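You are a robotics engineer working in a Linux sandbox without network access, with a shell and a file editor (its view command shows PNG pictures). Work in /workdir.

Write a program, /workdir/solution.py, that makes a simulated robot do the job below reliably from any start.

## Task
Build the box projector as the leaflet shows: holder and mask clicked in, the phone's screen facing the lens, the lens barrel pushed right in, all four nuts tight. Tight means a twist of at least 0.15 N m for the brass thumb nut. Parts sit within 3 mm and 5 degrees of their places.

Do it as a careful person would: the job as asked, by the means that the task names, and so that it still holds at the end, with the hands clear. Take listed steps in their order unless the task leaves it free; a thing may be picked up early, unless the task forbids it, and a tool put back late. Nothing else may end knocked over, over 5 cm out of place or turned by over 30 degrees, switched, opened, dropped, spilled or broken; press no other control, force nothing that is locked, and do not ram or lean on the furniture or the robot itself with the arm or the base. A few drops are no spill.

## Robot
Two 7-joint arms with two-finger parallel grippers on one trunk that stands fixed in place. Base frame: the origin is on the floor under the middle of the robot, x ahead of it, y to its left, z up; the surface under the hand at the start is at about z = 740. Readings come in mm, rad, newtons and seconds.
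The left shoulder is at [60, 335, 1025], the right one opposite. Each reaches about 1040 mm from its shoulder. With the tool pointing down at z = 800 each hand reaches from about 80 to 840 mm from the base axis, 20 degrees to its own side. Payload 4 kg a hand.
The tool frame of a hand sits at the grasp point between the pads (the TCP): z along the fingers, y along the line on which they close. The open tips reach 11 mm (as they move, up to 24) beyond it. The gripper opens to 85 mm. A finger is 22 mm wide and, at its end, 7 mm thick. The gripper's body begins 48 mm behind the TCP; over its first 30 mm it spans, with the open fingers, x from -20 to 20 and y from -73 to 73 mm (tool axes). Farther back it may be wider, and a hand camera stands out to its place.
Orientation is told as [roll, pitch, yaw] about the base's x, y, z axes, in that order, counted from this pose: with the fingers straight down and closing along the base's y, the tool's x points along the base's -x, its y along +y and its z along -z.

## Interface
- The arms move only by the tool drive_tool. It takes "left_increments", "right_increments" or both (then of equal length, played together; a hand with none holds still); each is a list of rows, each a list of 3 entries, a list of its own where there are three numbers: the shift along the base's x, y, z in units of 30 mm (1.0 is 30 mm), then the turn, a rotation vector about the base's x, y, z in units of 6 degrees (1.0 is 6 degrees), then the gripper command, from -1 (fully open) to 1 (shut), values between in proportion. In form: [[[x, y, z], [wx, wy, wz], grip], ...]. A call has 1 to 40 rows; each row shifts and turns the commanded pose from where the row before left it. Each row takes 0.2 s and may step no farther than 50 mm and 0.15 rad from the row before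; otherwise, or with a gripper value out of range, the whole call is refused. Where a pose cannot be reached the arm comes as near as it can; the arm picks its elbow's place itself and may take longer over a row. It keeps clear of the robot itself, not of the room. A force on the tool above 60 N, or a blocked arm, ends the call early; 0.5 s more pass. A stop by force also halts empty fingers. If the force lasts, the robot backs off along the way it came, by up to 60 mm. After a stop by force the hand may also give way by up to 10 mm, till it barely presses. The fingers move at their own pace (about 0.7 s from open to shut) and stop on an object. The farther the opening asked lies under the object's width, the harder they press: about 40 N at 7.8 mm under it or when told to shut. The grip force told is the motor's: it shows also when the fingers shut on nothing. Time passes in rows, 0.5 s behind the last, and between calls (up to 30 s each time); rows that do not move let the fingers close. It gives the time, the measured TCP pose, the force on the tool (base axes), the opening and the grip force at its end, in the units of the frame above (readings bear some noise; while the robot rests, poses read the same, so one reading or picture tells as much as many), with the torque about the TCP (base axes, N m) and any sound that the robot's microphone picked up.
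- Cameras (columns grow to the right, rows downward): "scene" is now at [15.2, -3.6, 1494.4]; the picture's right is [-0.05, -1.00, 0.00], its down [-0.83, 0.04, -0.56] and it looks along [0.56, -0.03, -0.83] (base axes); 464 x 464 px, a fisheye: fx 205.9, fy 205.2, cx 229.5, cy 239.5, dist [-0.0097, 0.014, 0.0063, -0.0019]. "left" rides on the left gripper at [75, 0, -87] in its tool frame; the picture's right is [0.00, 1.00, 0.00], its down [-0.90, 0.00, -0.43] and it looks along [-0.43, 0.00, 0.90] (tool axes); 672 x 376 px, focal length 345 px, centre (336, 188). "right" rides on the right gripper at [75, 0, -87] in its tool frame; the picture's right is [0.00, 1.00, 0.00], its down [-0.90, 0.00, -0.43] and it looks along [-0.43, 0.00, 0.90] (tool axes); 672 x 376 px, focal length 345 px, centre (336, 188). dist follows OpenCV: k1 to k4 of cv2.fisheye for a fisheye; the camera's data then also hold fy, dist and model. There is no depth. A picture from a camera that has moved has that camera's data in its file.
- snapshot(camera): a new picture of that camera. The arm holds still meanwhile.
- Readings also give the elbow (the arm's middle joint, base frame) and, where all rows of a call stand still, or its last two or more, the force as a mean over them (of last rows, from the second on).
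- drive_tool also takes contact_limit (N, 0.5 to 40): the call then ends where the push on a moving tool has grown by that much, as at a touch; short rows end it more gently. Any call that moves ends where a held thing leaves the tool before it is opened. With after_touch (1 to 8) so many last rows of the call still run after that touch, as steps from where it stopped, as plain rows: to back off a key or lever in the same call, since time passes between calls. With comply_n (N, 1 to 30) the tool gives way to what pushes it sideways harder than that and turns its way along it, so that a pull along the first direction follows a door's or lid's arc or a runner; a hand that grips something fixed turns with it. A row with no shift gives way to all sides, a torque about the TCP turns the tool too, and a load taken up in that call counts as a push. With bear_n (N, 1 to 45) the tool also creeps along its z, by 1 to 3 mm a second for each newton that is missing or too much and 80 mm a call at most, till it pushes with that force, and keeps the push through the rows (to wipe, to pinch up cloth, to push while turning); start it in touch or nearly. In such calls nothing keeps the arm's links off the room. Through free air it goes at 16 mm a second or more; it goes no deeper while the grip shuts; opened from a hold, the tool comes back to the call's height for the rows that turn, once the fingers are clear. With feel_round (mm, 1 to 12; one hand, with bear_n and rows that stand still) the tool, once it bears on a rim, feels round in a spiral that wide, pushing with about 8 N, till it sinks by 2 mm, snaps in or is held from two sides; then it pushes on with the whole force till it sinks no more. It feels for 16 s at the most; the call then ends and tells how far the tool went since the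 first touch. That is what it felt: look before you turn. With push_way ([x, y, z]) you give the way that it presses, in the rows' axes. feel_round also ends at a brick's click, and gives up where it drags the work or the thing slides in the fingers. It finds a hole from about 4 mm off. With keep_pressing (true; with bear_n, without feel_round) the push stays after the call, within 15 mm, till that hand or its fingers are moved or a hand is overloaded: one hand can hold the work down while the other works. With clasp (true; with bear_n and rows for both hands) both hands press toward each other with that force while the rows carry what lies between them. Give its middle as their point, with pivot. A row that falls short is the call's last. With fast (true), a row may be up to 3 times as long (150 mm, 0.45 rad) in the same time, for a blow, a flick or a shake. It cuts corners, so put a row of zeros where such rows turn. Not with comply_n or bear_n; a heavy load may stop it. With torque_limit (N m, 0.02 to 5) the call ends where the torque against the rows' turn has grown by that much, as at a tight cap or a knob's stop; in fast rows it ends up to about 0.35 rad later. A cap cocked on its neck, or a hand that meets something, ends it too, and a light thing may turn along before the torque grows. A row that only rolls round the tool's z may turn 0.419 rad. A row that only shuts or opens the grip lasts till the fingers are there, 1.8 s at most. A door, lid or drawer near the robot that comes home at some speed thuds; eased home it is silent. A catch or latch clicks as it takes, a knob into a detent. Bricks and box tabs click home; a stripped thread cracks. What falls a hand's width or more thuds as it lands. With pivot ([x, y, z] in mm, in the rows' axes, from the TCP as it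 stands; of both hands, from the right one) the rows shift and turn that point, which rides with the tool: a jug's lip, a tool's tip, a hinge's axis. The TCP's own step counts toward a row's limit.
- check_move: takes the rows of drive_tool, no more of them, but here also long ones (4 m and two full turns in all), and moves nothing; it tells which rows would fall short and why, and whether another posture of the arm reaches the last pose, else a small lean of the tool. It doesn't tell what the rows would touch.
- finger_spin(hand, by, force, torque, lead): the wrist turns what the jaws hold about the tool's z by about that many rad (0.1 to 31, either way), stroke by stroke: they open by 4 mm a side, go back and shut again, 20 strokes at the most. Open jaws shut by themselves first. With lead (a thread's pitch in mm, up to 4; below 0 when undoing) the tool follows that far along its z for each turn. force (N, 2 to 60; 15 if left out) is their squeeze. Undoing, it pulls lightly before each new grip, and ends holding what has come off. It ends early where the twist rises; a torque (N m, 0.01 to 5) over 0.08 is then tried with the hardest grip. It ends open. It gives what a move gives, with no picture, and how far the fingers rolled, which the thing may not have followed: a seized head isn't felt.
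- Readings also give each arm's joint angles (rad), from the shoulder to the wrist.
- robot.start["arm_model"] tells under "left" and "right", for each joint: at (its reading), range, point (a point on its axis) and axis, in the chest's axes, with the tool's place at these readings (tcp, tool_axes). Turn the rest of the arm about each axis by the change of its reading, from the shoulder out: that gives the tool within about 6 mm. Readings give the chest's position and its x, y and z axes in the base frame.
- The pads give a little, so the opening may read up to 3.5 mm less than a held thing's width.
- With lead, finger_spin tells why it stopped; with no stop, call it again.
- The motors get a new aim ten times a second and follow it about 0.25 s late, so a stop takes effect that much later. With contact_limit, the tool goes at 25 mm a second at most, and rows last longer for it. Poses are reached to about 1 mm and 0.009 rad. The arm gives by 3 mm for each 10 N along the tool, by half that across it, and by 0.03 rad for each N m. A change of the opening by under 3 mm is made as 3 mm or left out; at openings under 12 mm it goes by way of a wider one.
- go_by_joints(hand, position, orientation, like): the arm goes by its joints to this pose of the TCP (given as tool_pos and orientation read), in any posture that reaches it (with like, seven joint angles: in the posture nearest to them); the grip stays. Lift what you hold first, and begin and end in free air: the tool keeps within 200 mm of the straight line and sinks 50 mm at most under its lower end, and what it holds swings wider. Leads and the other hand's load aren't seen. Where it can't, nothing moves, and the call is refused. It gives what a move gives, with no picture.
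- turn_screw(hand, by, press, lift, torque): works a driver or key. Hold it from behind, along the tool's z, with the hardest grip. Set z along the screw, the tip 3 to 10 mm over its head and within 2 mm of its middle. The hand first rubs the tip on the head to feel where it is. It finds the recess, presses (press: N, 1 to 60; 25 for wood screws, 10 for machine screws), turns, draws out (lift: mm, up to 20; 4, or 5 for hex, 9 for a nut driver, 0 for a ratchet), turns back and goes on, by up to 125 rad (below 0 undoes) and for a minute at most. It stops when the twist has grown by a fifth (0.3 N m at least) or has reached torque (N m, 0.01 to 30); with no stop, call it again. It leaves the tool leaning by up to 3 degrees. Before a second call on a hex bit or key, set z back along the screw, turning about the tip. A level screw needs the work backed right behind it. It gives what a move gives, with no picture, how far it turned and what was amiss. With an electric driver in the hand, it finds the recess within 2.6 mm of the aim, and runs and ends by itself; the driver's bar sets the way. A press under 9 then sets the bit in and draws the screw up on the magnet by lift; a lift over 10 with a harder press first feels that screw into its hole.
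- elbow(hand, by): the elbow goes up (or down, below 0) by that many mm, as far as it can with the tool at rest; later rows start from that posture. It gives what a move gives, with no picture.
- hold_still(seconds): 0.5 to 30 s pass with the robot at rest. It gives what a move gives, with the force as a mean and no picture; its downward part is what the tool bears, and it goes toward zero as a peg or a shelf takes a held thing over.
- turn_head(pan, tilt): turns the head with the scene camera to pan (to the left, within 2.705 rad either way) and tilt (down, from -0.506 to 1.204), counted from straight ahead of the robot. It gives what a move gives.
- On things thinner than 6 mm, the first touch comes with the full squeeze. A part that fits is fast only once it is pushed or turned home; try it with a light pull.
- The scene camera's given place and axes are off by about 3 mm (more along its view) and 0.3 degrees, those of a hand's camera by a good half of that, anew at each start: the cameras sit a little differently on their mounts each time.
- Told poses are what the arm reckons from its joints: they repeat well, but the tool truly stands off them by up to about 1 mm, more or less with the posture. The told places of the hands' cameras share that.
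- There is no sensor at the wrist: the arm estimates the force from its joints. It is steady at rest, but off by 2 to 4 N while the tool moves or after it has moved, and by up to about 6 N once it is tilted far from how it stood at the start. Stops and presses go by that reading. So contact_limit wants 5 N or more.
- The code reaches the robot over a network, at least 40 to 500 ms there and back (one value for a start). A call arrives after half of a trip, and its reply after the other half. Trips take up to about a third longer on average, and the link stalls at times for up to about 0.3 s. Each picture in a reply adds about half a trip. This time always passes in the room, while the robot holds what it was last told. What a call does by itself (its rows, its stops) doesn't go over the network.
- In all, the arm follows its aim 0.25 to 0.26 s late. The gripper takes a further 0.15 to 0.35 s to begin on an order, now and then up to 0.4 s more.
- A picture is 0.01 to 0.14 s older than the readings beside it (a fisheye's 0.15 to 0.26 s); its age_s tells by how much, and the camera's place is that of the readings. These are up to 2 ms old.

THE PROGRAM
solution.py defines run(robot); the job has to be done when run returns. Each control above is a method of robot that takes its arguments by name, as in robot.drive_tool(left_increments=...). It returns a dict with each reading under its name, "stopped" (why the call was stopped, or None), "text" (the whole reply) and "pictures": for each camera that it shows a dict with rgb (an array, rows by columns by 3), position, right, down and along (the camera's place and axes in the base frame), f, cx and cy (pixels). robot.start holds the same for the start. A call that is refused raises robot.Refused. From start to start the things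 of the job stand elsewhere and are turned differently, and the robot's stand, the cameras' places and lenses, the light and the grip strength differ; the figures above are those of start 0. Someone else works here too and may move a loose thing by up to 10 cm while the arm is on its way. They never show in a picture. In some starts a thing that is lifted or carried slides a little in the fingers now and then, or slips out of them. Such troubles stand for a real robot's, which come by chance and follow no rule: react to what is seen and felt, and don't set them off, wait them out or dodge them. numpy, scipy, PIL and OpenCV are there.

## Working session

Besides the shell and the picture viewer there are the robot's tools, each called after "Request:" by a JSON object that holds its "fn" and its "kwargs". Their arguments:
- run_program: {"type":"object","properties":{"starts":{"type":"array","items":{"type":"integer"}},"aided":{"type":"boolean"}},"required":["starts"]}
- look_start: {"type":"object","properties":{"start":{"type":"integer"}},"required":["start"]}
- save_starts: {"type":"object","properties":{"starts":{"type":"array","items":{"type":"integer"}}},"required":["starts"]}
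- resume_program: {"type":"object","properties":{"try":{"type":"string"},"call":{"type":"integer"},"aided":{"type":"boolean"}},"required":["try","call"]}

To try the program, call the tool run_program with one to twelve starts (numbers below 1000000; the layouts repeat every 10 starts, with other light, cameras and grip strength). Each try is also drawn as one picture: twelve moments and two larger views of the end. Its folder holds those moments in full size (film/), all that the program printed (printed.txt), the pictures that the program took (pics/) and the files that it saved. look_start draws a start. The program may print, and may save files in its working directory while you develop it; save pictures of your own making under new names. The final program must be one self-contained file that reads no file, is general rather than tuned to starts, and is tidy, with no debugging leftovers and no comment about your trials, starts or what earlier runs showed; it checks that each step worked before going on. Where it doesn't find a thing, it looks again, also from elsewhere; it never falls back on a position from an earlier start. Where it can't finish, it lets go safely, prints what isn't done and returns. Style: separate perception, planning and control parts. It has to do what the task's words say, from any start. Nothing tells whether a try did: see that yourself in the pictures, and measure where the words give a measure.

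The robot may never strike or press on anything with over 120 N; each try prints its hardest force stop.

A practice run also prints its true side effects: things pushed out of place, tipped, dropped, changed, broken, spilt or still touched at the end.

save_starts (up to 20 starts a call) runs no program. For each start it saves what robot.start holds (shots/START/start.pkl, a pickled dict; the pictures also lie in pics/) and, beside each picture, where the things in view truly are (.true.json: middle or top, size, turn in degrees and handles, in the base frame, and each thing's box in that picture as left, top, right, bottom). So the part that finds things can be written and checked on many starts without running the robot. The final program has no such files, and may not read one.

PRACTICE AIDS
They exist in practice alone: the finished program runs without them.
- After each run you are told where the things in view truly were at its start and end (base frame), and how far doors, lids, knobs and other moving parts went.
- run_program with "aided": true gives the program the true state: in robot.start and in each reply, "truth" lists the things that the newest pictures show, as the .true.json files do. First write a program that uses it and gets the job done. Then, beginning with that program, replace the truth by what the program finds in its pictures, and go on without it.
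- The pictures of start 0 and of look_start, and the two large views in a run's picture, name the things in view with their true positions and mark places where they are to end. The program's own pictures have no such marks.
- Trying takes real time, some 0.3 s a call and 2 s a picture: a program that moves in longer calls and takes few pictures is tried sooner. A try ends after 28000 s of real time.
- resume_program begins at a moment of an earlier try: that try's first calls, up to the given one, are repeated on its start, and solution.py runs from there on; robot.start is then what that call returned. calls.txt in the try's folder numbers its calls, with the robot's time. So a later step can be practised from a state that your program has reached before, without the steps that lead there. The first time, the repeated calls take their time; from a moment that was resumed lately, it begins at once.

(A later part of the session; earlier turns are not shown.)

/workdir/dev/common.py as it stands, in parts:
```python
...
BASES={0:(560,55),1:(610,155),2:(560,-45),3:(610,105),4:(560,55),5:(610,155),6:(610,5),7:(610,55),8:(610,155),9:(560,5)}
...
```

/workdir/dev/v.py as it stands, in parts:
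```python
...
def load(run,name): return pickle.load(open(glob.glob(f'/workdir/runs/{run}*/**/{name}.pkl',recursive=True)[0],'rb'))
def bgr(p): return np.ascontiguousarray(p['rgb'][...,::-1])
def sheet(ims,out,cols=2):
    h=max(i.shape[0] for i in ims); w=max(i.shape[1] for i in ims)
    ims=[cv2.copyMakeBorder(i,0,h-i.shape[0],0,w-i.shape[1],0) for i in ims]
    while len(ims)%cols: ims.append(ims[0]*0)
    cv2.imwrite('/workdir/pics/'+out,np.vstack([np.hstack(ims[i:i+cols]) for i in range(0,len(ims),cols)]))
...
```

```bash
cd /workdir; cat dev/s2_kit.py; cat dev/s3_perception.py
```

```text
# ======================================================================================
# The kit: its parts, and their places in the frame of the base plate
# (origin in the middle of its top, x along the arrow, z up)
# ======================================================================================

class Shape:
    """Boxes for bulk, and edges to look for: point, direction, which side is brighter (0: either)."""

    def __init__(self, boxes, edges=None, drums=()):
        self.boxes = np.array(boxes)
        self.edges = edges if edges is not None else lit(sharp_edges(boxes))
        self.drums = drums

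    def edges_from(self, eye):
        """The fixed edges and the flanks of the drums (axis, diameter, from, to) as the eye sees them."""
        edges = [self.edges]
        for axis, diameter, start, end in self.drums:
            along = np.eye(3)[axis]
            toward = eye - along * eye[axis]
            cos = diameter / 2 / max(np.linalg.norm(toward), 1e-6)
            for side in (-1, 1) if cos < 0.9 else ():
                foot = diameter / 2 * (cos * unit(toward) + side * math.sqrt(1 - cos ** 2) * np.cross(along, unit(toward)))
                edges.append(np.array([[*(foot + s * along), *along, 0] for s in np.arange(start + 1, end, 2.0)]))
        return np.vstack(edges)


def lit(edges, inside=0):
    return np.c_[edges, np.full(len(edges), inside)]


def around(centre, width):
    return centre - width / 2, centre + width / 2


SIGNS = list(itertools.product((-1, 1), repeat=2))
RODS = [(98.0 * a, 70.0 * b) for a, b in SIGNS]
ROD_TOP, BOARD_TOP, TABLE_TOP = 87.0, -12.0, -21.0
ARROW = [(40, -4), (62, -4), (62, -11), (78, 0), (62, 11), (62, 4), (40, 4)]
BOARD = box(900, (-100, 200), (TABLE_TOP, BOARD_TOP))
HALF_TURNS = [np.eye(3), turn(X, 180), turn(Y, 180), turn(Z, 180)]
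END_FOR_END = [np.eye(3), turn(Z, 180)]


def base_shape():
    holes = [rectangle(around(x, 20.8), around(y, 20.8), 0) for x, y in RODS]
    holes += [rectangle(around(-62, 12), around(y, 12), 0, 2) for y in (-36, 36)]
    holes += [rectangle(around(12, 5.3), 56, 0), outline([(x, y, 0) for x, y in ARROW])]
    rods = [box(around(x, 6), around(y, 6), (0, ROD_TOP)) for x, y in RODS]
    edges = np.vstack([lit(rectangle(228, 172, 0, 4), 1), lit(np.vstack(holes), -1)])
    return Shape([box(228, 172, (BOARD_TOP, 0)), *rods], edges)


def holder_shape():
    boxes = [box(26, 96, (-7.5, -1.5))]
    for side in (-1, 1):
        boxes += [box((side * 7.1, side * 13), 96, (-1.5, 15.5)), box(11.6, around(36 * side, 11.6), (-15.5, -7.5))]
    return Shape(boxes)


def mask_shape():
    boxes = [box(5, 120, (-32, -18)), box(5, 120, (28, 40)), box(5, 55.6, (-40, -32))]
    return Shape(boxes + [box(5, (side * 41, side * 60), (-18, 28)) for side in (-1, 1)])


def post_shape():
    corners = [box((a * 3.8, a * 10), (b * 3.8, b * 10), 80) for a, b in SIGNS]
    edges = sharp_edges([*corners, box(11, 11, 80)], 2.0)
    flared = (np.abs(edges[:, 2]) < 39) & (np.abs(edges[:, :2]).min(1) < 9)
    bore = [rectangle(6.8, 6.8, z, 2.0) for z in (-40, 40)]
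    return Shape([box(20, 11, 80), box(11, 20, 80), *corners][2:] + [box(11, 11, 80), box(20, 20, 72)],
                 lit(np.vstack([edges[~flared], *bore])))


def panel_shape(length, ring=False):
    edges = sharp_edges([box(4, length, 76)], 3.0)
    edges = edges[(np.abs(edges[:, 1]) < length / 2 - 3) | (np.abs(edges[:, 2]) < 35)]
    if not ring:
        return Shape([box(4, length, 76)], lit(edges))
    rims = [circle((x, 0, 0), 61, 0) for x in (-7, 7)]
    ring_boxes = [b[:, ::-1] for b in disc_boxes(61, 14)]
    return Shape([box(4, length, 76), *ring_boxes], lit(np.vstack([edges, *rims])))


def barrel_shape():
    boxes = [b[:, ::-1] for b in disc_boxes(50, (-24, 10)) + disc_boxes(57, (10, 24))]
    rims = [circle((-24, 0, 0), 50, 0), circle((10, 0, 0), 57, 0), circle((24, 0, 0), 57, 0)]
    return Shape(boxes, lit(np.vstack(rims)), [(0, 50, -24, 10), (0, 57, 10, 24)])


def lid_shape():
    rim = rectangle(224, 168, -8, 4)
    rim = rim[(np.abs(rim[:, 0]) < 106) | (np.abs(rim[:, 1]) < 78)]
    holes = [circle((x, y, -8), 7.5) for x, y in RODS]
    handle = box(60, 18, (-8, 12))
    return Shape([box(224, 168, (-12, -8)), handle],
                 np.vstack([lit(rim, 1), lit(np.vstack(holes), -1), lit(sharp_edges([handle], 3.0))]))


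def nut_shape():
    rims = [circle((0, 0, z), diameter) for z in (-7, 7) for diameter in (24.3, 6.4)]
    return Shape(disc_boxes(24.3, 14), lit(np.vstack(rims)), [(2, 24.6, -7, 7)])


@dataclass
class Kind:
    """A sort of part. grips: the axis the jaws close along, the width there, and where the pads may sit."""
    name: str
    shape: Shape
    colour: str
    symmetries: list
    grips: list
    count: int = 1
    racks: list = field(default_factory=list)


def plate_grips(width, sides, height):
    return [(0, width, (0, y, height)) for y in sides]


def in_rack(x, y, z):
    return pose_of((x, y, z), turn(Z, -90))


BASE = base_shape()
HOLDER = Kind("holder", holder_shape(), "teal", END_FOR_END,
              [(0, 26, (0, y, z)) for y in (0, -14, 14) for z in (7, 10)] + [(2, 23, (x, y, 4)) for x in (-4, 4, 0) for y in (0, -10, 10)])
PHONE = Kind("phone", Shape([box(8, 124, 58)]), "white", [np.eye(3)],
             plate_grips(8, (0, -15, 15, -30, 30), 17), racks=[in_rack(105, 155, 17)])
MASK = Kind("mask", mask_shape(), "black", END_FOR_END, plate_grips(5, (0, -15, 15), 32), racks=[in_rack(365, -68, 29)])
POST = Kind("post", post_shape(), "brown", [turn(Z, a) @ flip for a in (0, 90, 180, 270) for flip in HALF_TURNS[:2]],
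            [(axis, 20, (0, 0, z)) for axis in (0, 1) for z in (-26, 26, -12, 12, 0)], 4)
BLUE = Kind("blue panel", panel_shape(184), "blue", HALF_TURNS, plate_grips(4, (0, -20, 20, -40, 40), 24), 2,
            [in_rack(335, 132, 26), in_rack(335, 176, 26)])
RED = Kind("plain red panel", panel_shape(128), "red", HALF_TURNS, plate_grips(4, (0, -15, 15), 24), racks=[in_rack(365, 86, 26)])
LENS = Kind("lens panel", panel_shape(128, True), "red", END_FOR_END, plate_grips(14, (0,), 28), racks=[in_rack(365, 15, 26)])
BARREL = Kind("lens barrel", barrel_shape(), "grey", [np.eye(3)], [(1, 57, (23, 0, 0))], racks=[in_rack(225, -49, 21)])
LID = Kind("lid", lid_shape(), "red", END_FOR_END, [(1, 18, (0, 0, 7))])
NUT = Kind("nut", nut_shape(), "brass", [np.eye(3), turn(X, 180)], [(1, 24.5, (0, 0, 3))], 4)


def fixtures(base):
    """The table, the parts board with its racks, the base plate and the leaflet."""
    racks = [box((-123, -27), around(150, 26), (BOARD_TOP, -3.5)), box(around(365, 100), around(-68, 22), (BOARD_TOP, -3.5)),
             box(around(105, 136), around(155, 25), (BOARD_TOP, 7)), box(around(225, 44), around(-47, 42), (BOARD_TOP, 2))]
    racks += [box(around(-244 - 56 * k, 32), around(-60, 32), (BOARD_TOP, -4)) for k in range(4)]
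    for x, y, half in ((335, 132, 87), (335, 176, 87), (365, 86, 59), (365, 15, 59)):
        racks += [box(around(x + side * half, 21), around(y, 21), (BOARD_TOP, 4)) for side in (-1, 1)]
    racks += [box((a * 90, a * 122), (b * 62, b * 94), (BOARD_TOP, -4)) for a, b in SIGNS]
    leaflet = pose_of((-8, 217, -11), turn(X, -29.5))
    return {"table": Solid([box(3000, 3000, (TABLE_TOP - 100, TABLE_TOP)), BOARD], base),
            "racks": Solid(racks, base),
            "base": Solid(BASE.boxes, base),
            "leaflet": Solid([box(424, (0, 30), (-8, 298))], base @ leaflet)}


# ======================================================================================
# Perception
# ======================================================================================

class View:
    """A picture of a hand's camera with the pose it was taken from."""

    def __init__(self, picture, on_tool, opening, mount_error):
        self.rgb = np.asarray(picture["rgb"], np.uint8)
        self.focal = picture["f"]
        self.centre = np.array([picture["cx"], picture["cy"]]) - 0.5
        self.size = np.array(self.rgb.shape[1::-1])
        self.told = camera_pose(picture)
        self.tool = self.told @ inverse(on_tool)
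        self.camera = self.told @ mount_error
        self.hand = Solid(finger_boxes(opening), self.tool)
        self.smooth = cv2.GaussianBlur(np.sqrt(self.rgb.astype(np.float32) * 255 + 400), (0, 0), 0.7)

    @property
    def eye(self):
        return self.camera[:3, 3]

    def project(self, points, camera=None):
        local = apply(inverse(self.camera if camera is None else camera), points)
        return self.centre + self.focal * local[..., :2] / np.maximum(local[..., 2:], 1.0)

    def rays(self, pixels):
        flat = (np.asarray(pixels, float) - self.centre) / self.focal
        return np.concatenate([flat, np.ones_like(flat[..., :1])], -1) @ self.camera[:3, :3].T

    def on_level(self, pixels, height):
        rays = self.rays(pixels)
        return self.eye + rays * (height - self.eye[2]) / np.minimum(rays[..., 2:], -0.05)

    def inside(self, pixels, border=4):
        return ((pixels > border) & (pixels < self.size - 1 - border)).all(-1)

    def shows(self, points, screens=()):
        seen = self.inside(self.project(points))
        for solid in (self.hand, *screens):
            if seen.any():
                seen[seen] = ~solid.hides(points[seen], self.eye, -1.0)
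        return seen

    def sample(self, image, pixels):
        pixels = pixels.astype(np.float32)
        return cv2.remap(image, pixels[..., 0], pixels[..., 1], cv2.INTER_CUBIC, borderMode=cv2.BORDER_REPLICATE)


def camera_pose(picture):
    axes = np.column_stack([picture["right"], picture["down"], picture["along"]])
    return pose_of(picture["position"], Rotation.from_matrix(axes).as_matrix())


def visible_edges(shape, pose, view, screens=()):
    """The shape's edge points in the view: in its own frame, in the picture, and their normals there."""
    edges = shape.edges_from(apply(inverse(pose), view.eye))
    points = apply(pose, edges[:, :3])
    seen = view.shows(points, screens)
    seen[seen] = ~Solid(shape.boxes, pose).hides(points[seen], view.eye)
    edges, points = edges[seen], points[seen]
    pixels = view.project(points)
    along = view.project(points + edges[:, 3:6] @ pose[:3, :3].T) - pixels
    return edges, pixels, unit(along)[:, ::-1] * (1, -1)


def find_edges(view, pixels, normals, polarity, span):
    """How far along its normal the best edge lies from each pixel, and how strong it is."""
    steps = np.arange(-span - 1, span + 1.01, 0.5)
    line = pixels[:, None] + steps[:, None] * normals[:, None]
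    beside = normals[:, None, ::-1] * (1, -1)
    profile = sum(view.sample(view.smooth, line + k * beside) for k in (-1, 0, 1)) / 3
    slope = profile[:, 2:] - profile[:, :-2]
    steps = steps[1:-1]
    strength = np.linalg.norm(slope, axis=2)
    peak = (strength[:, 1:-1] >= strength[:, :-2]) & (strength[:, 1:-1] > strength[:, 2:])
    peak &= slope[:, 1:-1].sum(2) * polarity[:, None] >= 0
    merit = peak * np.sqrt(strength[:, 1:-1]) * np.exp(-0.5 * (steps[1:-1] / span) ** 2)
    best = merit.argmax(1) + 1
    rows = np.arange(len(pixels))
    left, top, right = (strength[rows, best + k] for k in (-1, 0, 1))
    fine = np.clip((left - right) / np.minimum(2 * (left - 2 * top + right), -1e-6), -0.5, 0.5)
    return steps[best] + 0.5 * fine, top * (merit.max(1) > 0)


@dataclass
class Match:
    """Edge points of a model and the lines in a picture that they should lie on."""
    view: View
    points: np.ndarray
    targets: np.ndarray
    normals: np.ndarray
    weights: np.ndarray

    def errors(self, pose, camera=None):
        return ((self.view.project(apply(pose, self.points), camera) - self.targets) * self.normals).sum(1)


def match_edges(shape, pose, view, span, screens=()):
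    edges, pixels, normals = visible_edges(shape, pose, view, screens)
    if len(edges) == 0:
        return Match(view, edges[:, :3], pixels, normals, np.zeros(0))
    offset, strength = find_edges(view, pixels, normals, edges[:, 6], span)
    weights = np.clip((strength - 3.0) / 8.0, 0, 1)
    return Match(view, edges[:, :3], pixels + offset[:, None] * normals, normals, weights)


def solve(errors, weights, spread, start, scale):
    """Robust least squares with a zero-mean prior. Returns the values and their covariance."""
    values = start.copy()
    base = errors(values)
    jacobian = np.column_stack([(errors(values + 0.01 * e) - base) / 0.01 for e in np.eye(len(values))])
    prior = np.diag(1 / np.asarray(spread, float) ** 2)
    worth = weights / (0.3 ** 2 * max(1.0, weights.sum() / 60))
    for _ in range(5):
        now = base + jacobian @ (values - start)
        weighted = jacobian.T * (worth / (1 + (now / scale) ** 2) ** 2)
        normal = weighted @ jacobian + prior
        values = values - np.linalg.solve(normal, weighted @ now + prior @ values)
    return values, np.linalg.inv(normal)


@dataclass
class Fit:
    pose: np.ndarray
    quality: float
    count: int
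    doubt: np.ndarray


def refine(shape, pose, views, spread, screens=(), axes=np.eye(3), spans=(5, 4, 3, 2, 2), start=None):
    """Fits the shape's edges to the pictures. spread: how far it may shift and turn along the axes."""
    change = np.zeros(6)
    if start is not None:
        change = (difference(start, pose).reshape(2, 3) @ axes).ravel()
    for span in spans:
        matches = [match_edges(shape, nudged(pose, change, axes), view, span, screens) for view in views]
        weights = np.concatenate([m.weights for m in matches])
        if weights.sum() < 6:
            return Fit(pose, 0.0, len(weights), np.asarray(spread, float))

        def errors(values):
            moved = nudged(pose, values, axes)
            return np.concatenate([m.errors(moved) for m in matches])

        change, covariance = solve(errors, weights, spread, change, 0.5 * span)
    quality = float(np.mean(weights * (np.abs(errors(change)) < 0.9)))
    return Fit(nudged(pose, change, axes), quality, len(weights), np.sqrt(np.diag(covariance)))
```

```bash
cd /workdir; cat dev/common.py dev/v.py dev/t_ba.py dev/lib1.py
```

```text
import pickle,os
for _f in ['s1_geometry.py','s2_kit.py','s3_perception.py','s4_planning.py','s5_control.py','s6_job.py']:
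    if os.path.exists('/workdir/dev/'+_f): exec(compile(open('/workdir/dev/'+_f).read(),_f,'exec'))
from v import load,sheet,rect,bgr
np.set_printoptions(precision=2,suppress=True,linewidth=200)
BASES={0:(560,55),1:(610,155),2:(560,-45),3:(610,105),4:(560,55),5:(610,155),6:(610,5),7:(610,55),8:(610,155),9:(560,5)}
def trueB(s): return pose_of((*BASES[s%10],761),turn(Z,-90))
def on_tool(s,side):
    d=pickle.load(open(f'/workdir/shots/{s}/start.pkl','rb'))
    tool=pose_of(d[side+'_tool_pos'],Rotation.from_euler('xyz',d[side+'_orientation']).as_matrix()@TOOL_DOWN)
    return inverse(tool)@camera_pose(d['pictures'][side])
ME=pickle.load(open('/workdir/dev/me.pkl','rb'))
def vw(s,n,run='007_start%d',side=None):
    p=load(run%s if '%' in run else run,n); side=side or p.get('side','left')
    v=View(p,on_tool(s,side),p.get('opening',85),ME[s,side[0].upper()]); v.truth=p.get('truth'); return v
def draw(shape,pose,view,screens=(),s=2,im=None,col=(0,255,0)):
    if im is None: im=cv2.resize(view.rgb[...,::-1],None,fx=s,fy=s,interpolation=cv2.INTER_CUBIC)
    e,px,n=visible_edges(shape,pose,view,screens)
    for u in px: cv2.circle(im,(int(round((u[0]+.5)*s-.5)),int(round((u[1]+.5)*s-.5))),0 if s<2 else 1,col,-1)
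    return im
def zoom(shape,pose,view,w=440,h=330,screens=()):
    e,px,n=visible_edges(shape,pose,view,screens)
    lo,hi=px.min(0)-8,px.max(0)+8; s=min(w/(hi-lo)[0],h/(hi-lo)[1],6); c=(lo+hi)/2
    M=np.array([[s,0,w/2-s*c[0]],[0,s,h/2-s*c[1]]]); im=cv2.warpAffine(view.rgb[...,::-1].copy(),M,(w,h),flags=cv2.INTER_CUBIC)
    for u in px@M[:,:2].T+M[:,2]: cv2.circle(im,(int(round(u[0])),int(round(u[1]))),1,(0,255,0),-1)
    return im
import pickle,cv2,numpy as np,glob
def load(run,name): return pickle.load(open(glob.glob(f'/workdir/runs/{run}*/**/{name}.pkl',recursive=True)[0],'rb'))
def bgr(p): return np.ascontiguousarray(p['rgb'][...,::-1])
def sheet(ims,out,cols=2):
    h=max(i.shape[0] for i in ims); w=max(i.shape[1] for i in ims)
    ims=[cv2.copyMakeBorder(i,0,h-i.shape[0],0,w-i.shape[1],0) for i in ims]
    while len(ims)%cols: ims.append(ims[0]*0)
    cv2.imwrite('/workdir/pics/'+out,np.vstack([np.hstack(ims[i:i+cols]) for i in range(0,len(ims),cols)]))
def proj(p,P):
    d=np.asarray(P,float)-np.array(p['position']); z=d@np.array(p['along'])
    return np.stack([p['cx']+p['f']*(d@np.array(p['right']))/z,p['cy']+p['f']*(d@np.array(p['down']))/z],-1)
def rect(p,o,u,v,w,h,s=5,grid=10):
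    """plane view centred on o, u right, v up; w,h mm"""
    a=(np.arange(int(w*s))+.5)/s-w/2; b=h/2-(np.arange(int(h*s))+.5)/s
    P=np.array(o,float)+a[None,:,None]*np.array(u,float)+b[:,None,None]*np.array(v,float)
    uv=proj(p,P).astype(np.float32)-0.5
    im=cv2.remap(bgr(p),uv[...,0],uv[...,1],cv2.INTER_CUBIC)
    if grid:
        for k in range(-int(w/2/grid),int(w/2/grid)+1):
            for l in range(-int(h/2/grid),int(h/2/grid)+1):
                cv2.circle(im,(int((k*grid+w/2)*s),int((h/2-l*grid)*s)),2 if (k==0 and l==0) else 1,(0,255,0) if k*l else (0,0,255),-1)
    return im
from t_base import *
from scipy.optimize import least_squares
def on_tool(s,side):
    d=pickle.load(open(f'../shots/{s}/start.pkl','rb'))
    tool=pose_of(d[side+'_tool_pos'],Rotation.from_euler('xyz',d[side+'_orientation']).as_matrix()@TOOL_DOWN)
    return inverse(tool)@camera_pose(d['pictures'][side])
def view(s,p,me=np.eye(4)): return View(p,on_tool(s,p['side']),p['opening'],me)
g0=np.array([228,172,98,70,20.8,-62,36,12.4,12,5.6,56.]); sh=base_shape(g0)
if __name__=='__main__':
  ME={}
  res=[]
  for s in range(10):
    B=pose_of((*BASES[s],761),turn(Z,-90))
    for side in 'LR':
        ot=on_tool(s,'left' if side=='L' else 'right')
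        vs=[view(s,load('007_start%d'%s,side+'c%d'%i)) for i in range(4)]
        fs=[refine(sh,B,[v],[5,5,5,.3,.3,1],spans=(8,6,4,3,2,2)) for v in vs]
        ms=[match_edges(sh,f.pose,v,2) for f,v in zip(fs,vs)]
        def err(x):
            me=nudged(np.eye(4),x[:6]); b=nudged(B,np.r_[x[6:9],0,0,x[9]])
            r=[m.errors(nudged(b,np.r_[x[10+3*i:13+3*i],0,0,0]),m.view.told@me)*m.weights/0.6 for i,m in enumerate(ms)]
            return np.concatenate(r+[x[:6]/[1.5,1.5,2,.2,.2,.2],x[10:]/0.4])
        o=least_squares(err,np.zeros(22),loss='soft_l1')
        print(s,side,'mount',o.x[:6],'base',o.x[6:10],'per view',np.abs(o.x[10:]).max().round(2),'rms px',(o.fun[:-18].std()*.6).round(2), ot[:3,3] if s<2 else '')
        ME[s,side]=nudged(np.eye(4),o.x[:6])
        for f,m in zip(fs,ms): res.append((f.pose,m))
  pickle.dump(ME,open('me.pkl','wb'))
  # dimension residuals by feature
  import collections
  acc=collections.defaultdict(list)
  for pose,m in res:
      P=apply(pose,m.points); t=m.view.on_level(m.targets,P[:,2:]); d=apply(inverse(pose),t)-m.points
      for p,dd,w in zip(m.points,d,m.weights):
          if w<1: continue
          for ax in (0,1):
              for val in ([114,108.4,87.6,68.2,55.8,14.8,9.2],[86,80.4,59.6,42.2,29.8,28])[ax]:
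                  if abs(abs(p[ax])-val)<1e-3: acc[ax,round(p[ax],1)].append(dd[ax])
  print({k:round(float(k[1]+np.median(v)),2) for k,v in sorted(acc.items()) if len(v)>60})
import math, time, pickle
import numpy as np, cv2
from scipy.spatial.transform import Rotation as Rot
np.set_printoptions(precision=1,suppress=True,linewidth=200)
R0 = np.diag([-1.0, 1.0, -1.0])
def rot_of(o): return Rot.from_euler('xyz', o).as_matrix() @ R0
def grip_of(w): return float(np.clip(1-2*w/85.0,-1,1))
class Arm:
    """cmd = x y z roll pitch yaw(deg, unwrapped)"""
    def __init__(s, robot, side, shared):
        s.robot=robot; s.side=side; s.sh=shared; s.grip=grip_of(s.get('opening')) if s.get('grasp_force')<3 else 1.0; s.cmd=np.zeros(6); s.cmd[5]=135 if side=='left' else -135; s.sync()
    def get(s,k): return s.sh['r'][s.side+'_'+k]
    @property
    def meas(s):
        m=np.r_[s.get('tool_pos'),np.degrees(s.get('orientation'))]
        m[5]+=360*round((s.cmd[5]-m[5])/360); return m
    def sync(s): s.cmd=s.meas
    def rows(s,to,step=40,turn=0.12):
        a=s.cmd; b=np.array(to,float)
        n=max(1,int(math.ceil(max(np.linalg.norm(b[:3]-a[:3])/step,np.radians(np.abs(b[3:]-a[3:]).sum())/turn))))
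        out=[]
        for i in range(n):
            u=a+(b-a)*i/n; v=a+(b-a)*(i+1)/n
            w=Rot.from_matrix(rot_of(np.radians(v[3:]))@rot_of(np.radians(u[3:])).T).as_rotvec()
            out.append([list(map(float,(v-u)[:3]/30)),list(map(float,np.degrees(w)/6)),s.grip])
        s.cmd=b
        return out
    def drive(s,rows,**k):
        while rows:
            r=s.robot.drive_tool(**{s.side+'_increments':rows[:40]},**k); s.sh['r']=r; rows=rows[40:]
            if r['stopped']: print('  STOP',r['stopped']); s.sync(); break
        extra=[l for l in r['text'].split('\n') if not l.startswith(('left_','right_','chest','head','clock','left joints','right joints'))]
        if extra: print('  TEXT',extra)
        if 'bear_n' in k or 'comply_n' in k: s.sync()
        return r
    def go(s,*tos,step=40,**k):
        rows=[]
        for to in tos: rows+=s.rows(to,step)
        r=s.drive(rows,**k)
        if np.abs(s.meas-s.cmd).max()>2.5: print('  SHORT',s.meas-s.cmd)
        return r
    def by(s,d,**k): return s.go(s.cmd+np.r_[d,0,0,0],**k)
    def up(s,z): return s.go(np.r_[s.cmd[:2],z,s.cmd[3:]])
    def still(s,n=1): return [[[0,0,0],[0,0,0],s.grip]]*n
    def jaws(s,w,n=1):
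        s.grip=grip_of(w)
        return s.drive(s.still(n))
    def press(s,n,way=(0,0,-1),rows=5,**k):
        return s.drive(s.still(rows),bear_n=n,push_way=list(way),**k)
    def snap(s,name=None):
        r=s.robot.snapshot(camera=s.side); p=r['pictures'][s.side]; s.sh['truth']=r.get('truth')
        p['tool']=s.meas; p['opening']=s.get('opening'); p['truth']=r.get('truth'); p['side']=s.side
        if name: pickle.dump(p,open(name+'.pkl','wb'))
        return p
    def truth(s,name):
        for t in s.sh.get('truth') or []:
            if name in t['name']: print('   T',t['name'],t['centre'],t['yaw'],t['tilt'],t['foot_top_z'])
    def st(s,tag=''):
        print(tag,s.side[0],'t',s.sh['r']['clock'],s.meas,'F',s.get('contact_force'),'T',s.get('ft_torque'),'open',s.get('opening'),s.get('grasp_force'))
def arms(robot):
    sh={'r':robot.start}
    return Arm(robot,'left',sh),Arm(robot,'right',sh)
```

```bash
cd /workdir; ls pics | head -80; ls runs; ls runs/007_start0; ls start0/pics; cat dev/e5.py
```

```text
a.png
all_left.png
all_right.png
all_scene.png
b.png
c.png
002_start1
003_start0
004_start0
005_start0
006_start0
007_start0
007_start1
007_start2
007_start3
007_start4
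007_start5
007_start6
007_start7
007_start8
007_start9
Lc0.pkl
Lc1.pkl
Lc2.pkl
Lc3.pkl
Lo0.pkl
Lo1.pkl
Lo2.pkl
Ls0.pkl
Ls1.pkl
Ls2.pkl
Ls3.pkl
Rc0.pkl
Rc1.pkl
Rc2.pkl
Rc3.pkl
Rs0.pkl
Rs1.pkl
Rs2.pkl
calls.txt
film
film.png
hand120.pkl
hand210.pkl
hand30.pkl
handw0.pkl
handw25.pkl
handw45.pkl
pics
printed.txt
solution.py
000_left.json
000_left.png
000_right.json
000_right.png
000_scene.json
000_scene.png
def over(target,dist,pitch,yaw):
    R=rot_of(np.radians([0,pitch,yaw]))
    cam=np.array(target,float)-dist*(R@np.array([-0.43,0,0.903]))
    return np.r_[cam-R@np.array([75,0,-87.]),0,pitch,yaw]
def run(robot):
    L,R=arms(robot)
    t0=time.time()
    tr=robot.start['truth']
    ph=[t for t in tr if 'phone' in t['name'] and 'white' in t['name']][0]['centre']
    B=np.array([ph[0]-155,ph[1]+105,761.])
    R.go([450,-350,1050,0,0,-20])
    L.go(over(B,300,0,0)); L.snap('Lc0')
    L.go(over(B,300,25,90)); L.snap('Lc1')
    L.go(over(B,300,45,180)); L.snap('Lc2')
    L.go(over(B,260,10,180)); L.snap('Lc3')
    for i,(x,y) in enumerate([(-130,130),(-130,380),(100,380),(100,130)]):
        L.go(over(B+[x,y,0],350,25,180)); L.snap('Ls%d'%i)
    k=0
    for t in tr:
        if 'holder' in t['name'] or 'lid' in t['name'] or t['tilt'] not in (0,90) or ('post' in t['name'] and t['tilt']==90):
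            L.go(over(t['centre'],230,25,180)); L.snap('Lo%d'%k); k+=1
    L.go([400,450,1050,0,20,180])
    R.go(over(B,300,0,0)); R.snap('Rc0')
    R.go(over(B,300,25,-90)); R.snap('Rc1')
    R.go(over(B,300,45,-180)); R.snap('Rc2')
    R.go(over(B,260,10,-180)); R.snap('Rc3')
    for i,(x,y) in enumerate([(100,-150),(100,-350),(-50,-300)]):
        R.go(over(B+[x,y,0],350,25,-180)); R.snap('Rs%d'%i)
    if ph[0]<720 and ph[1]==-50 and [t for t in tr if 'holder' in t['name']][0]['centre'][0]==710:
        R.go([400,-250,1050,0,0,0]); R.go([330,-100,1030,0,-64,30])
        L.go([500,100,1000,0,0,120])
        for yaw in (120,210,300-90-180):
            L.go([520,10,940,0,0,yaw]); p=R.snap(); p['other']=L.meas; pickle.dump(p,open('hand%d.pkl'%yaw,'wb'))
        for w in (45,25,0):
            L.jaws(w); p=R.snap(); p['other']=L.meas; pickle.dump(p,open('handw%d.pkl'%w,'wb'))
    print(time.time()-t0)
```

View /workdir/start0/pics/000_scene.png

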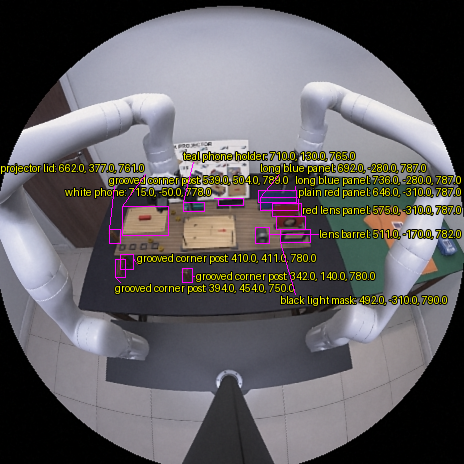

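```bash
cd /workdir/dev; cat > t3.py <<'E'
from common import *
ims=[bgr(load('007_start0',n)) for n in ['Lc0','Lc2','Ls0','Ls1','Ls2','Ls3','Rs0','Rs1']]
sheet(ims,'a.png',2)
import json
print(json.dumps(load('007_start0','Ls1')['truth'][:3]))
for s in range(10):
    tr={}
    for n in ['Ls0','Ls1','Ls2','Ls3','Lc0']:
        for t in load('007_start%d'%s,n)['truth']:
            if any(k in t['name'] for k in ['post','nut','lid','holder']): tr[(t['name'],tuple(t['centre']))]=t
    print(s,BASES[s])
    for k in ['post','nut','lid','holder']:
        print('   ',k,[(tuple(int(x) for x in t['centre']),int(t['yaw']),int(t['tilt'])) for (n,c),t in tr.items() if k in n])
E
python3 t3.py
```

```text
[{"name": "white phone", "centre": [715.0, -50.0, 778.0], "size": [58.0, 124.0, 8.0], "yaw": 180.0, "tilt": 90, "foot_top_z": [749.0, 807.0]}, {"name": "grooved corner post", "centre": [394.0, 454.0, 750.0], "size": [20.0, 20.0, 80.0], "yaw": -84.0, "tilt": 90, "foot_top_z": [740.0, 760.0]}, {"name": "grooved corner post", "centre": [410.0, 411.0, 780.0], "size": [20.0, 20.0, 80.0], "yaw": 63.0, "tilt": 0, "foot_top_z": [740.0, 820.0]}]
0 (560, 55)
    post [((394, 454, 750), -84, 90), ((410, 411, 780), 63, 0), ((539, 504, 789), 108, 0), ((342, 140, 780), 80, 0)]
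    nut [((480, 266, 756), -54, 0), ((526, 323, 756), 13, 0), ((645, 204, 756), -167, 0)]
    lid [((662, 377, 761), -90, 0)]
    holder [((710, 130, 765), 0, 0)]
1 (610, 155)
    post [((550, 567, 789), -90, 0), ((461, 605, 780), -41, 0), ((495, 485, 780), 18, 0), ((624, 398, 789), -28, 0)]
    nut [((495, 333, 747), -166, 0), ((594, 347, 756), -100, 0), ((644, 333, 756), -141, 0), ((708, 323, 756), -90, 0)]
    lid [((676, 544, 761), -88, 0)]
    holder [((766, 186, 765), -23, 0)]
2 (560, -45)
    post [((418, 366, 780), 141, 0), ((444, 320, 780), -57, 0), ((423, 251, 780), 14, 0), ((406, 137, 750), -101, 90)]
    nut [((358, 115, 747), -133, 0), ((546, 123, 756), -90, 0), ((602, 123, 756), -90, 0), ((658, 123, 756), -90, 0)]
    lid [((662, 277, 761), -90, 0)]
    holder [((710, 30, 765), 0, 0)]
3 (610, 105)
    post [((550, 517, 789), -90, 0), ((491, 502, 780), 16, 0), ((481, 423, 780), -157, 0), ((388, 170, 780), -162, 0)]
    nut [((427, 301, 747), 139, 0), ((591, 283, 756), -147, 0), ((652, 273, 756), -90, 0), ((674, 335, 756), 90, 0)]
    lid [((714, 505, 761), 52, 0)]
    holder [((760, 180, 765), 0, 0)]
4 (560, 55)
    post [((414, 498, 780), -14, 0), ((402, 378, 750), 103, 90), ((441, 398, 780), -78, 0), ((329, 266, 780), 111, 0)]
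    nut [((452, 261, 751), 116, 49), ((525, 268, 756), -23, 0), ((602, 223, 756), -90, 0), ((694, 223, 756), -173, 0)]
    lid [((662, 377, 761), -90, 0)]
    holder [((741, 91, 764), 1, 0)]
5 (610, 155)
    post [((463, 477, 780), 153, 0), ((550, 511, 789), -90, 0), ((473, 574, 780), -176, 0), ((602, 422, 789), 154, 0)]
    nut [((501, 374, 751), 158, 41), ((575, 335, 756), 126, 0), ((652, 323, 756), -90, 0), ((708, 323, 756), -90, 0)]
    lid [((712, 477, 761), -90, 0)]
    holder [((781, 303, 765), -3, 5)]
6 (610, 5)
    post [((450, 401, 750), 101, 90), ((601, 296, 789), -32, 0), ((462, 289, 780), 83, 0), ((405, 164, 780), 143, 0)]
    nut [((464, 132, 747), -155, 0), ((584, 212, 756), -54, 0), ((652, 173, 756), -90, 0), ((702, 165, 756), 87, 0)]
    lid [((712, 327, 761), -90, 0)]
    holder [((760, 80, 765), 0, 0)]
7 (610, 55)
    post [((599, 494, 789), 28, 0), ((493, 413, 780), 140, 0), ((452, 388, 750), 69, 90), ((577, 235, 789), -111, 0)]
    nut [((450, 265, 747), -102, 0), ((591, 305, 756), 147, 0), ((633, 201, 756), 140, 0), ((708, 223, 756), -90, 0)]
    lid [((712, 377, 761), -90, 0)]
    holder [((760, 130, 765), 0, 0)]
8 (610, 155)
    post [((461, 459, 780), 14, 0), ((591, 525, 789), 54, 0), ((591, 573, 789), -173, 0), ((454, 415, 750), 94, 90)]
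    nut [((393, 288, 747), 151, 0), ((590, 355, 756), 81, 0), ((647, 310, 756), -45, 0)]
    lid [((712, 477, 761), -90, 0)]
    holder [((804, 264, 762), -169, 90)]
9 (560, 5)
    post [((418, 288, 780), -50, 0), ((429, 398, 780), 88, 0), ((420, 346, 780), -34, 0), ((391, 149, 780), 68, 0)]
    nut [((371, 238, 747), -101, 0), ((546, 173, 756), -90, 0), ((602, 173, 756), -90, 0), ((671, 218, 756), 51, 0)]
    lid [((653, 417, 761), -90, 0)]
    holder [((710, 80, 765), 0, 0)]
```

View /workdir/pics/a.png

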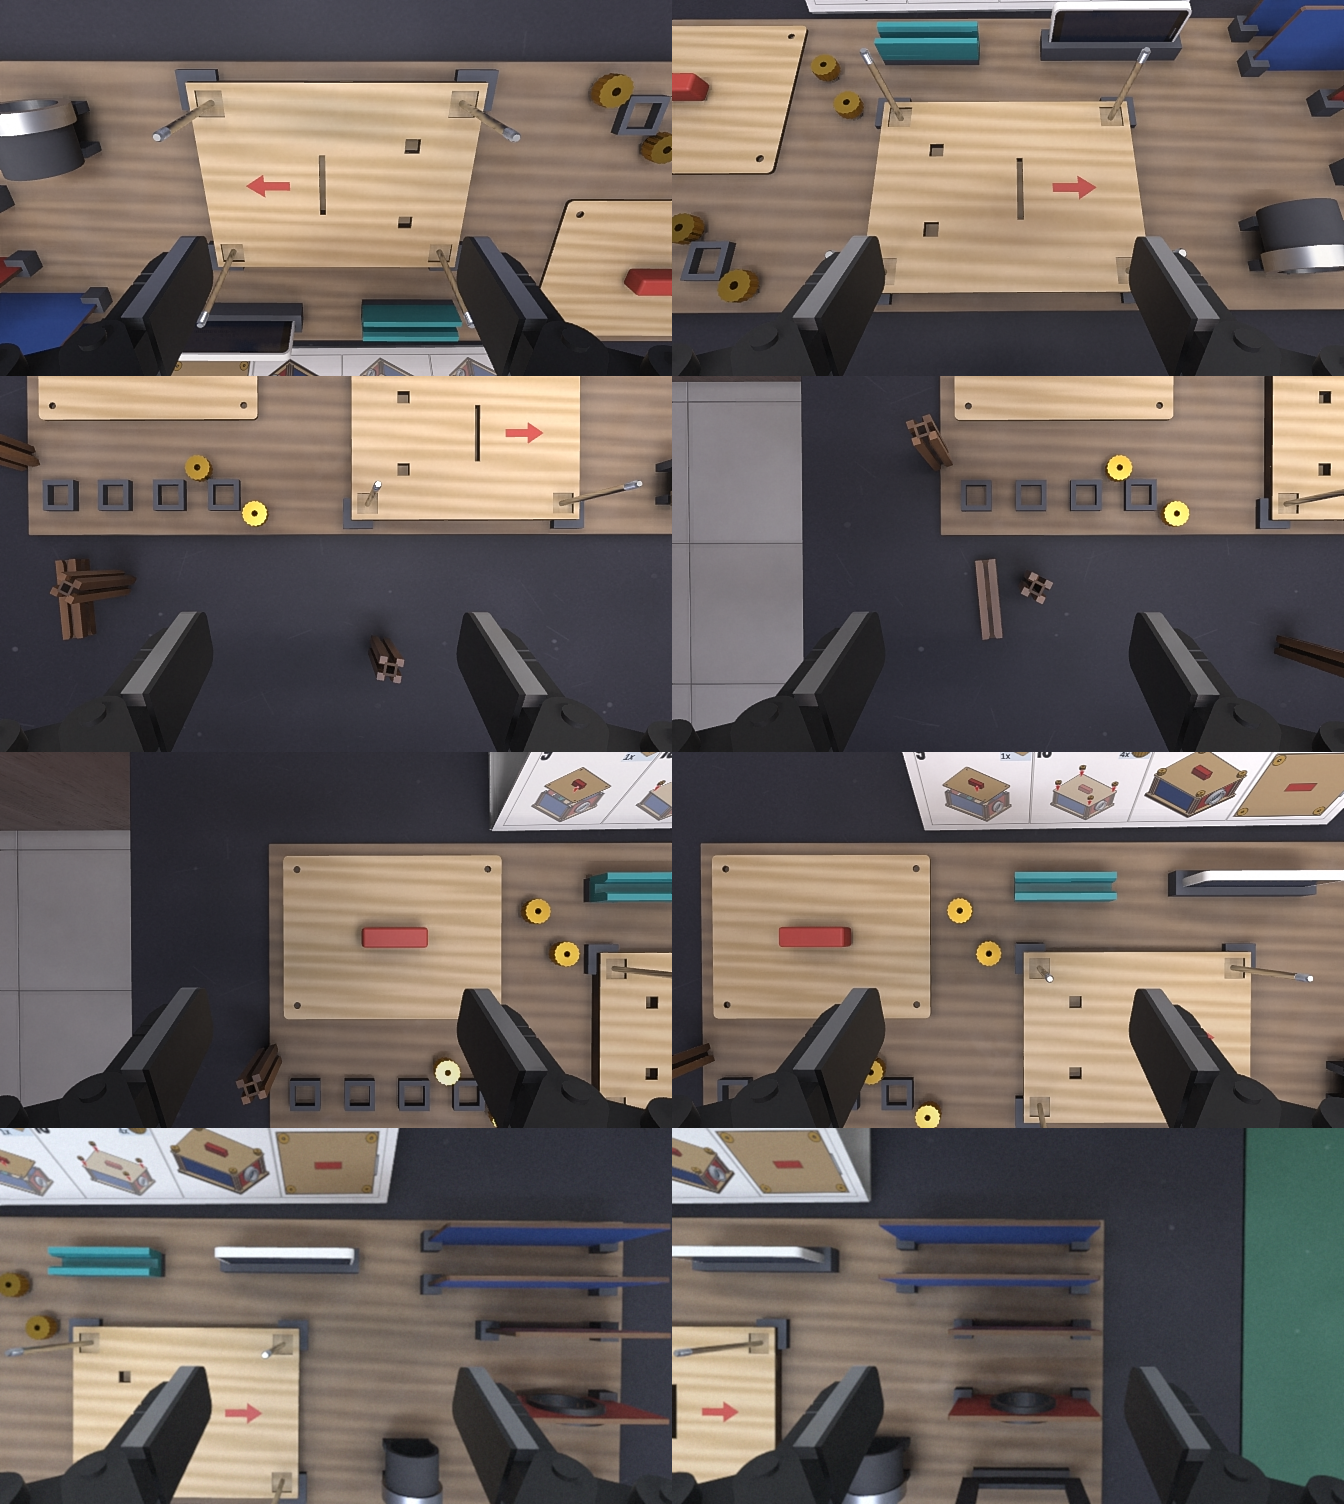

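```bash
cd /workdir/dev; python3 - <<'E'
import pickle,numpy as np
d=pickle.load(open('../shots/0/start.pkl','rb'))
print(d.keys())
print(d['arm_model'])
for s in range(10):
    d=pickle.load(open(f'../shots/{s}/start.pkl','rb'))
    print(s,d['left_tool_pos'],d['left_joint angles'],d['right_tool_pos'],d['right_joint angles'],d['chest position'],d['chest axes'][0], d['head pan, tilt'])
E
cat ../runs/006_start0/printed.txt | cut -c1-260 | tail -40
```

```text
dict_keys(['stopped', 'text', 'clock', 'left_tool_pos', 'left_orientation', 'left_contact_force', 'left_ft_torque', 'left_opening', 'left_grasp_force', 'left_joint angles', 'left_elbow', 'right_tool_pos', 'right_orientation', 'right_contact_force', 'right_ft_torque', 'right_opening', 'right_grasp_force', 'right_joint angles', 'right_elbow', 'chest position', 'chest axes', 'head pan, tilt', 'pictures', 'arm_model'])
{'left': {'at': [0.09285, 0.33824, -0.53355, 1.49435, 0.17418, 1.35612, 2.50367], 'range': [[-3.05433, 3.05433], [-2.19911, 2.19911], [-3.05433, 3.05433], [0.03491, 2.53073], [-3.05433, 3.05433], [-2.04204, 2.04204], [-3.05433, 3.05433]], 'point': [[60.0, 330.0, -128.4], [60.5, 335.3, 0.0], [130.6, 335.2, 198.5], [196.6, 323.6, 398.0], [356.5, 197.0, 354.7], [439.5, 135.2, 332.2], [439.5, 135.1, 164.7]], 'axis': [[0.0, 0.0, -1.0], [0.0927, 0.9957, 0.0], [0.3304, -0.0308, 0.9433], [0.5576, 0.8128, -0.1688], [0.7845, -0.5824, -0.2128], [0.5962, 0.8029, 0.0006], [0.0005, 0.0004, -1.0]], 'slides': [False, False, False, False, False, False, False], 'tcp': [439.6, 135.1, 22.7], 'tool_axes': [[-1.0, 0.0008, -0.0005], [0.0008, 1.0, 0.0004], [0.0005, 0.0004, -1.0]]}, 'right': {'at': [-0.5044, 0.53058, -1.17548, 1.41023, 0.48817, 1.51495, 2.49617], 'range': [[-3.05433, 3.05433], [-2.19911, 2.19911], [-3.05433, 3.05433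], [0.03491, 2.53073], [-3.05433, 3.05433], [-2.04204, 2.04204], [-3.05433, 3.05433]], 'point': [[60.0, -330.0, -128.4], [57.4, -334.7, 0.0], [147.5, -391.7, 181.5], [237.4, -438.6, 365.9], [400.6, -308.9, 357.5], [485.0, -245.2, 351.7], [485.2, -245.2, 184.3]], 'axis': [[0.0, 0.0, 1.0], [0.4833, 0.8754, 0.0], [-0.443, 0.2446, -0.8625], [-0.5107, 0.7219, 0.467], [-0.7982, -0.5999, 0.0545], [-0.6009, 0.7993, -0.0016], [-0.002, 0.0005, 1.0]], 'slides': [False, False, False, False, False, False, False], 'tcp': [485.5, -245.3, 42.2], 'tool_axes': [[-1.0, 0.0008, -0.002], [0.0008, 1.0, -0.0005], [0.002, -0.0005, -1.0]]}}
0 [439.4, 135.2, 1047.6] [0.093, 0.339, -0.534, 1.494, 0.175, 1.356, 2.503] [485.7, -245.1, 1067.1] [-0.504, 0.531, -1.175, 1.41, 0.489, 1.515, 2.496] [0.1, -0.1, 1024.7] [1.0, 0.0004, 0.0] [-0.051, 0.974]
1 [447.3, 309.0, 1041.6] [-0.841, 0.668, -1.567, 1.616, 0.668, 1.531, 2.386] [440.3, -132.2, 1096.4] [0.087, 0.328, -0.567, 1.354, 0.175, 1.51, 2.503] [-0.0, 0.0, 1024.7] [1.0, 0.0004, 0.0] [0.257, 1.012]
2 [447.1, 107.5, 1070.0] [0.272, 0.354, -0.365, 1.374, 0.126, 1.438, 2.508] [444.5, -312.8, 1083.5] [-0.855, 0.511, -1.438, 1.515, 0.506, 1.553, 2.569] [0.1, 0.1, 1024.9] [1.0, 0.0004, 0.0] [-0.18, 0.948]
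3 [492.1, 231.0, 1043.9] [-0.468, 0.586, -1.197, 1.438, 0.545, 1.48, 2.424] [516.1, -168.4, 1019.4] [-0.129, 0.562, -0.808, 1.358, 0.405, 1.388, 2.468] [-0.1, 0.0, 1024.7] [1.0, 0.0, 0.0] [0.124, 0.901]
4 [508.3, 192.4, 1009.0] [-0.265, 0.585, -0.958, 1.433, 0.48, 1.37, 2.431] [483.7, -248.4, 1038.5] [-0.546, 0.579, -1.236, 1.491, 0.546, 1.456, 2.443] [-0.0, 0.0, 1024.8] [1.0, 0.0004, 0.0] [0.052, 1.012]
5 [407.4, 212.3, 1095.9] [0.026, 0.147, -0.349, 1.548, 0.049, 1.454, 2.766] [439.5, -134.9, 1091.4] [0.052, 0.332, -0.607, 1.374, 0.187, 1.494, 2.492] [0.1, -0.2, 1024.8] [1.0, 0.0, 0.0] [0.464, 0.679]
6 [444.6, 117.7, 1037.0] [0.129, 0.377, -0.543, 1.478, 0.195, 1.34, 2.457] [512.4, -361.4, 996.3] [0.513, 0.478, 0.897, 1.562, -0.386, 1.286, -2.704] [0.1, -0.0, 1024.8] [1.0, 0.0, 0.0] [-0.143, 0.763]
7 [515.7, 171.3, 1017.5] [-0.08, 0.527, -0.691, 1.368, 0.335, 1.361, 2.529] [494.1, -225.6, 1030.0] [-0.436, 0.581, -1.138, 1.463, 0.527, 1.429, 2.435] [-0.2, -0.0, 1024.9] [1.0, 0.0004, 0.0] [0.051, 1.021]
8 [483.5, 248.0, 1067.9] [-0.36, 0.4, -0.826, 1.421, 0.293, 1.447, 2.679] [447.0, -107.9, 1090.6] [0.155, 0.372, -0.555, 1.311, 0.194, 1.51, 2.449] [-0.1, -0.1, 1024.8] [1.0, 0.0, 0.0] [0.284, 0.942]
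9 [442.8, 124.2, 1086.8] [0.129, 0.34, -0.529, 1.363, 0.169, 1.484, 2.494] [510.7, -363.8, 1034.6] [0.529, 0.45, 0.937, 1.48, -0.363, 1.395, -2.717] [0.1, -0.1, 1024.7] [1.0, 0.0, 0.0] [-0.094, 0.801]
  TEXT ['right hand out of reach, approached as far as the arm can: row 9 (row 9: joint 4 at its end (1 is at the shoulder); short by 11.0 mm and 0.105 rad)']
  SHORT [ 6.  -4.9  6.9 -0.3  6.2  0. ]
  SHORT [ 7.2 -5.8  8.1 -0.1  6.3 -0. ]
 l t 12.4 [419.2 129.8 949.8   0.1   0.    0. ] F [-1.0, 0.3, 0.2] T [0.0, -0.26, 0.08] open 85.1 0.0
 l t 17.2 [420.4 129.8 949.9   0.2   0.   90.1] F [-0.9, 0.7, 2.0] T [-0.01, -0.27, 0.1] open 85.1 0.1
 l t 22.0 [420.  130.  949.8   0.1   0.1 180.2] F [-1.2, -0.6, 1.3] T [0.13, -0.22, 0.14] open 85.1 0.0
 l t 28.4 [419.9 130.2 950.2  -0.1  -0.2  89.9] F [0.3, -1.2, 0.8] T [0.25, -0.04, 0.08] open 45.2 0.0
 l t 30.8 [419.9 130.2 950.2  -0.1  -0.2  89.9] F [0.4, -1.3, 0.7] T [0.25, -0.02, 0.08] open 25.3 0.0
 l t 33.5 [419.9 130.2 950.2  -0.1  -0.2  89.9] F [0.3, -1.2, 0.7] T [0.24, -0.03, 0.08] open 0.0 29.0
  SHORT [ 7.  -5.6  8.1  0.3  6.5 -0.2]
at l t 44.5 [709.8 129.6 775.    0.1  15.   90. ] F [-1.3, 0.6, 2.1] T [-0.02, -0.22, 0.21] open 45.2 0.1
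shut l t 47.2 [709.9 129.7 775.3   0.1  15.   90. ] F [-1.4, 0.6, 2.2] T [0.02, -0.21, 0.2] open 26.0 39.8
lift l t 48.9 [709.5 130.  795.5   0.1  15.   90. ] F [0.5, -1.0, -1.0] T [0.14, -0.03, 0.01] open 26.0 39.8
   T teal phone holder [710.0, 131.0, 881.0] 0.0 0 [865.0, 896.0]
 l t 50.3 [709.8 130.5 890.8   0.1  15.   90. ] F [-0.6, -0.4, 0.9] T [0.23, -0.17, 0.22] open 26.0 39.6
   T teal phone holder [559.0, 120.0, 881.0] 90.0 0 [865.0, 896.0]
hover l t 59.8 [560.2 120.2 792.3   0.   15.1 179.8] F [-1.1, 0.2, 2.4] T [0.02, -0.22, 0.21] open 26.0 40.1
   T teal phone holder [559.0, 120.0, 782.0] 90.0 0 [767.0, 798.0]
  STOP stopped in row 5 (left hand): the force on the tool changed by as much as was asked; the commanded pose now lies on the row's line, as far along as the tool got
  TEXT ["stopped in row 5 (left hand): the force on the tool changed by as much as was asked; the commanded pose now lies on the row's line, as far along as the tool got"]
touch l t 62.1 [560.2 120.  786.9   0.   15.1 179.8] F [-0.6, -0.3, 2.0] T [0.1, -0.14, 0.13] open 26.0 39.9
rest l t 63.6 [560.2 120.  786.9   0.   15.1 179.8] F [-0.7, -0.6, 1.5] T [0.11, -0.17, 0.13] open 26.0 39.9
   T teal phone holder [559.0, 120.0, 777.0] 90.0 0 [761.0, 792.0]
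  TEXT ['the left tool went since the first touch: [4.6, 1.4, 0.1]']
felt l t 81.5 [564.5 121.6 786.8   0.   15.2 179. ] F [-1.8, 3.8, 9.1] T [-0.1, -0.05, 0.13] open 26.0 39.4
rest l t 82.9 [564.5 121.3 786.7  -0.1  15.2 179.1] F [-1.8, 3.6, 9.0] T [-0.03, -0.1, 0.13] open 26.0 40.1
   T teal phone holder [564.0, 121.0, 777.0] 89.0 0 [761.0, 792.0]
 l t 85.3 [564.5 120.9 786.8   0.   15.1 178.9] F [-0.4, 0.5, 2.1] T [-0.17, -0.07, 0.14] open 39.5 0.1
  SHORT [-0.9 -2.2 -3.3  0.  -0.1  1. ]
 l t 86.9 [563.6 119.4 896.7   0.   15.1 180. ] F [-0.6, 0.1, 1.6] T [-0.02, -0.05, 0.14] open 39.5 0.0
   T teal phone holder [564.0, 121.0, 776.0] 89.0 0 [761.0, 792.0]
```

```bash
cd /workdir/dev; cat > t3.py <<'E'
from common import *
ims=[bgr(load('006_start0','h%d'%i)) for i in (0,2,4,6)]
ims+=[bgr(load('007_start0',n)) for n in ['hand120','hand210']]
sheet(ims,'a.png',2)
E
python3 t3.py; ls ../runs/004_start0
```

```text
barrel_front.pkl
barrel_side.pkl
barrel_top.pkl
base_front.pkl
base_holes.pkl
base_top.pkl
blue_top.pkl
calls.txt
film
film.png
holder_front.pkl
holder_side.pkl
holder_top.pkl
lenspanel_front.pkl
lenspanel_top.pkl
lid_front.pkl
lid_top.pkl
mask_front.pkl
nut_front.pkl
nut_top.pkl
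panels_side.pkl
panels_top.pkl
phone_front.pkl
phone_top.pkl
pics
post_front.pkl
post_top.pkl
printed.txt
solution.py
```

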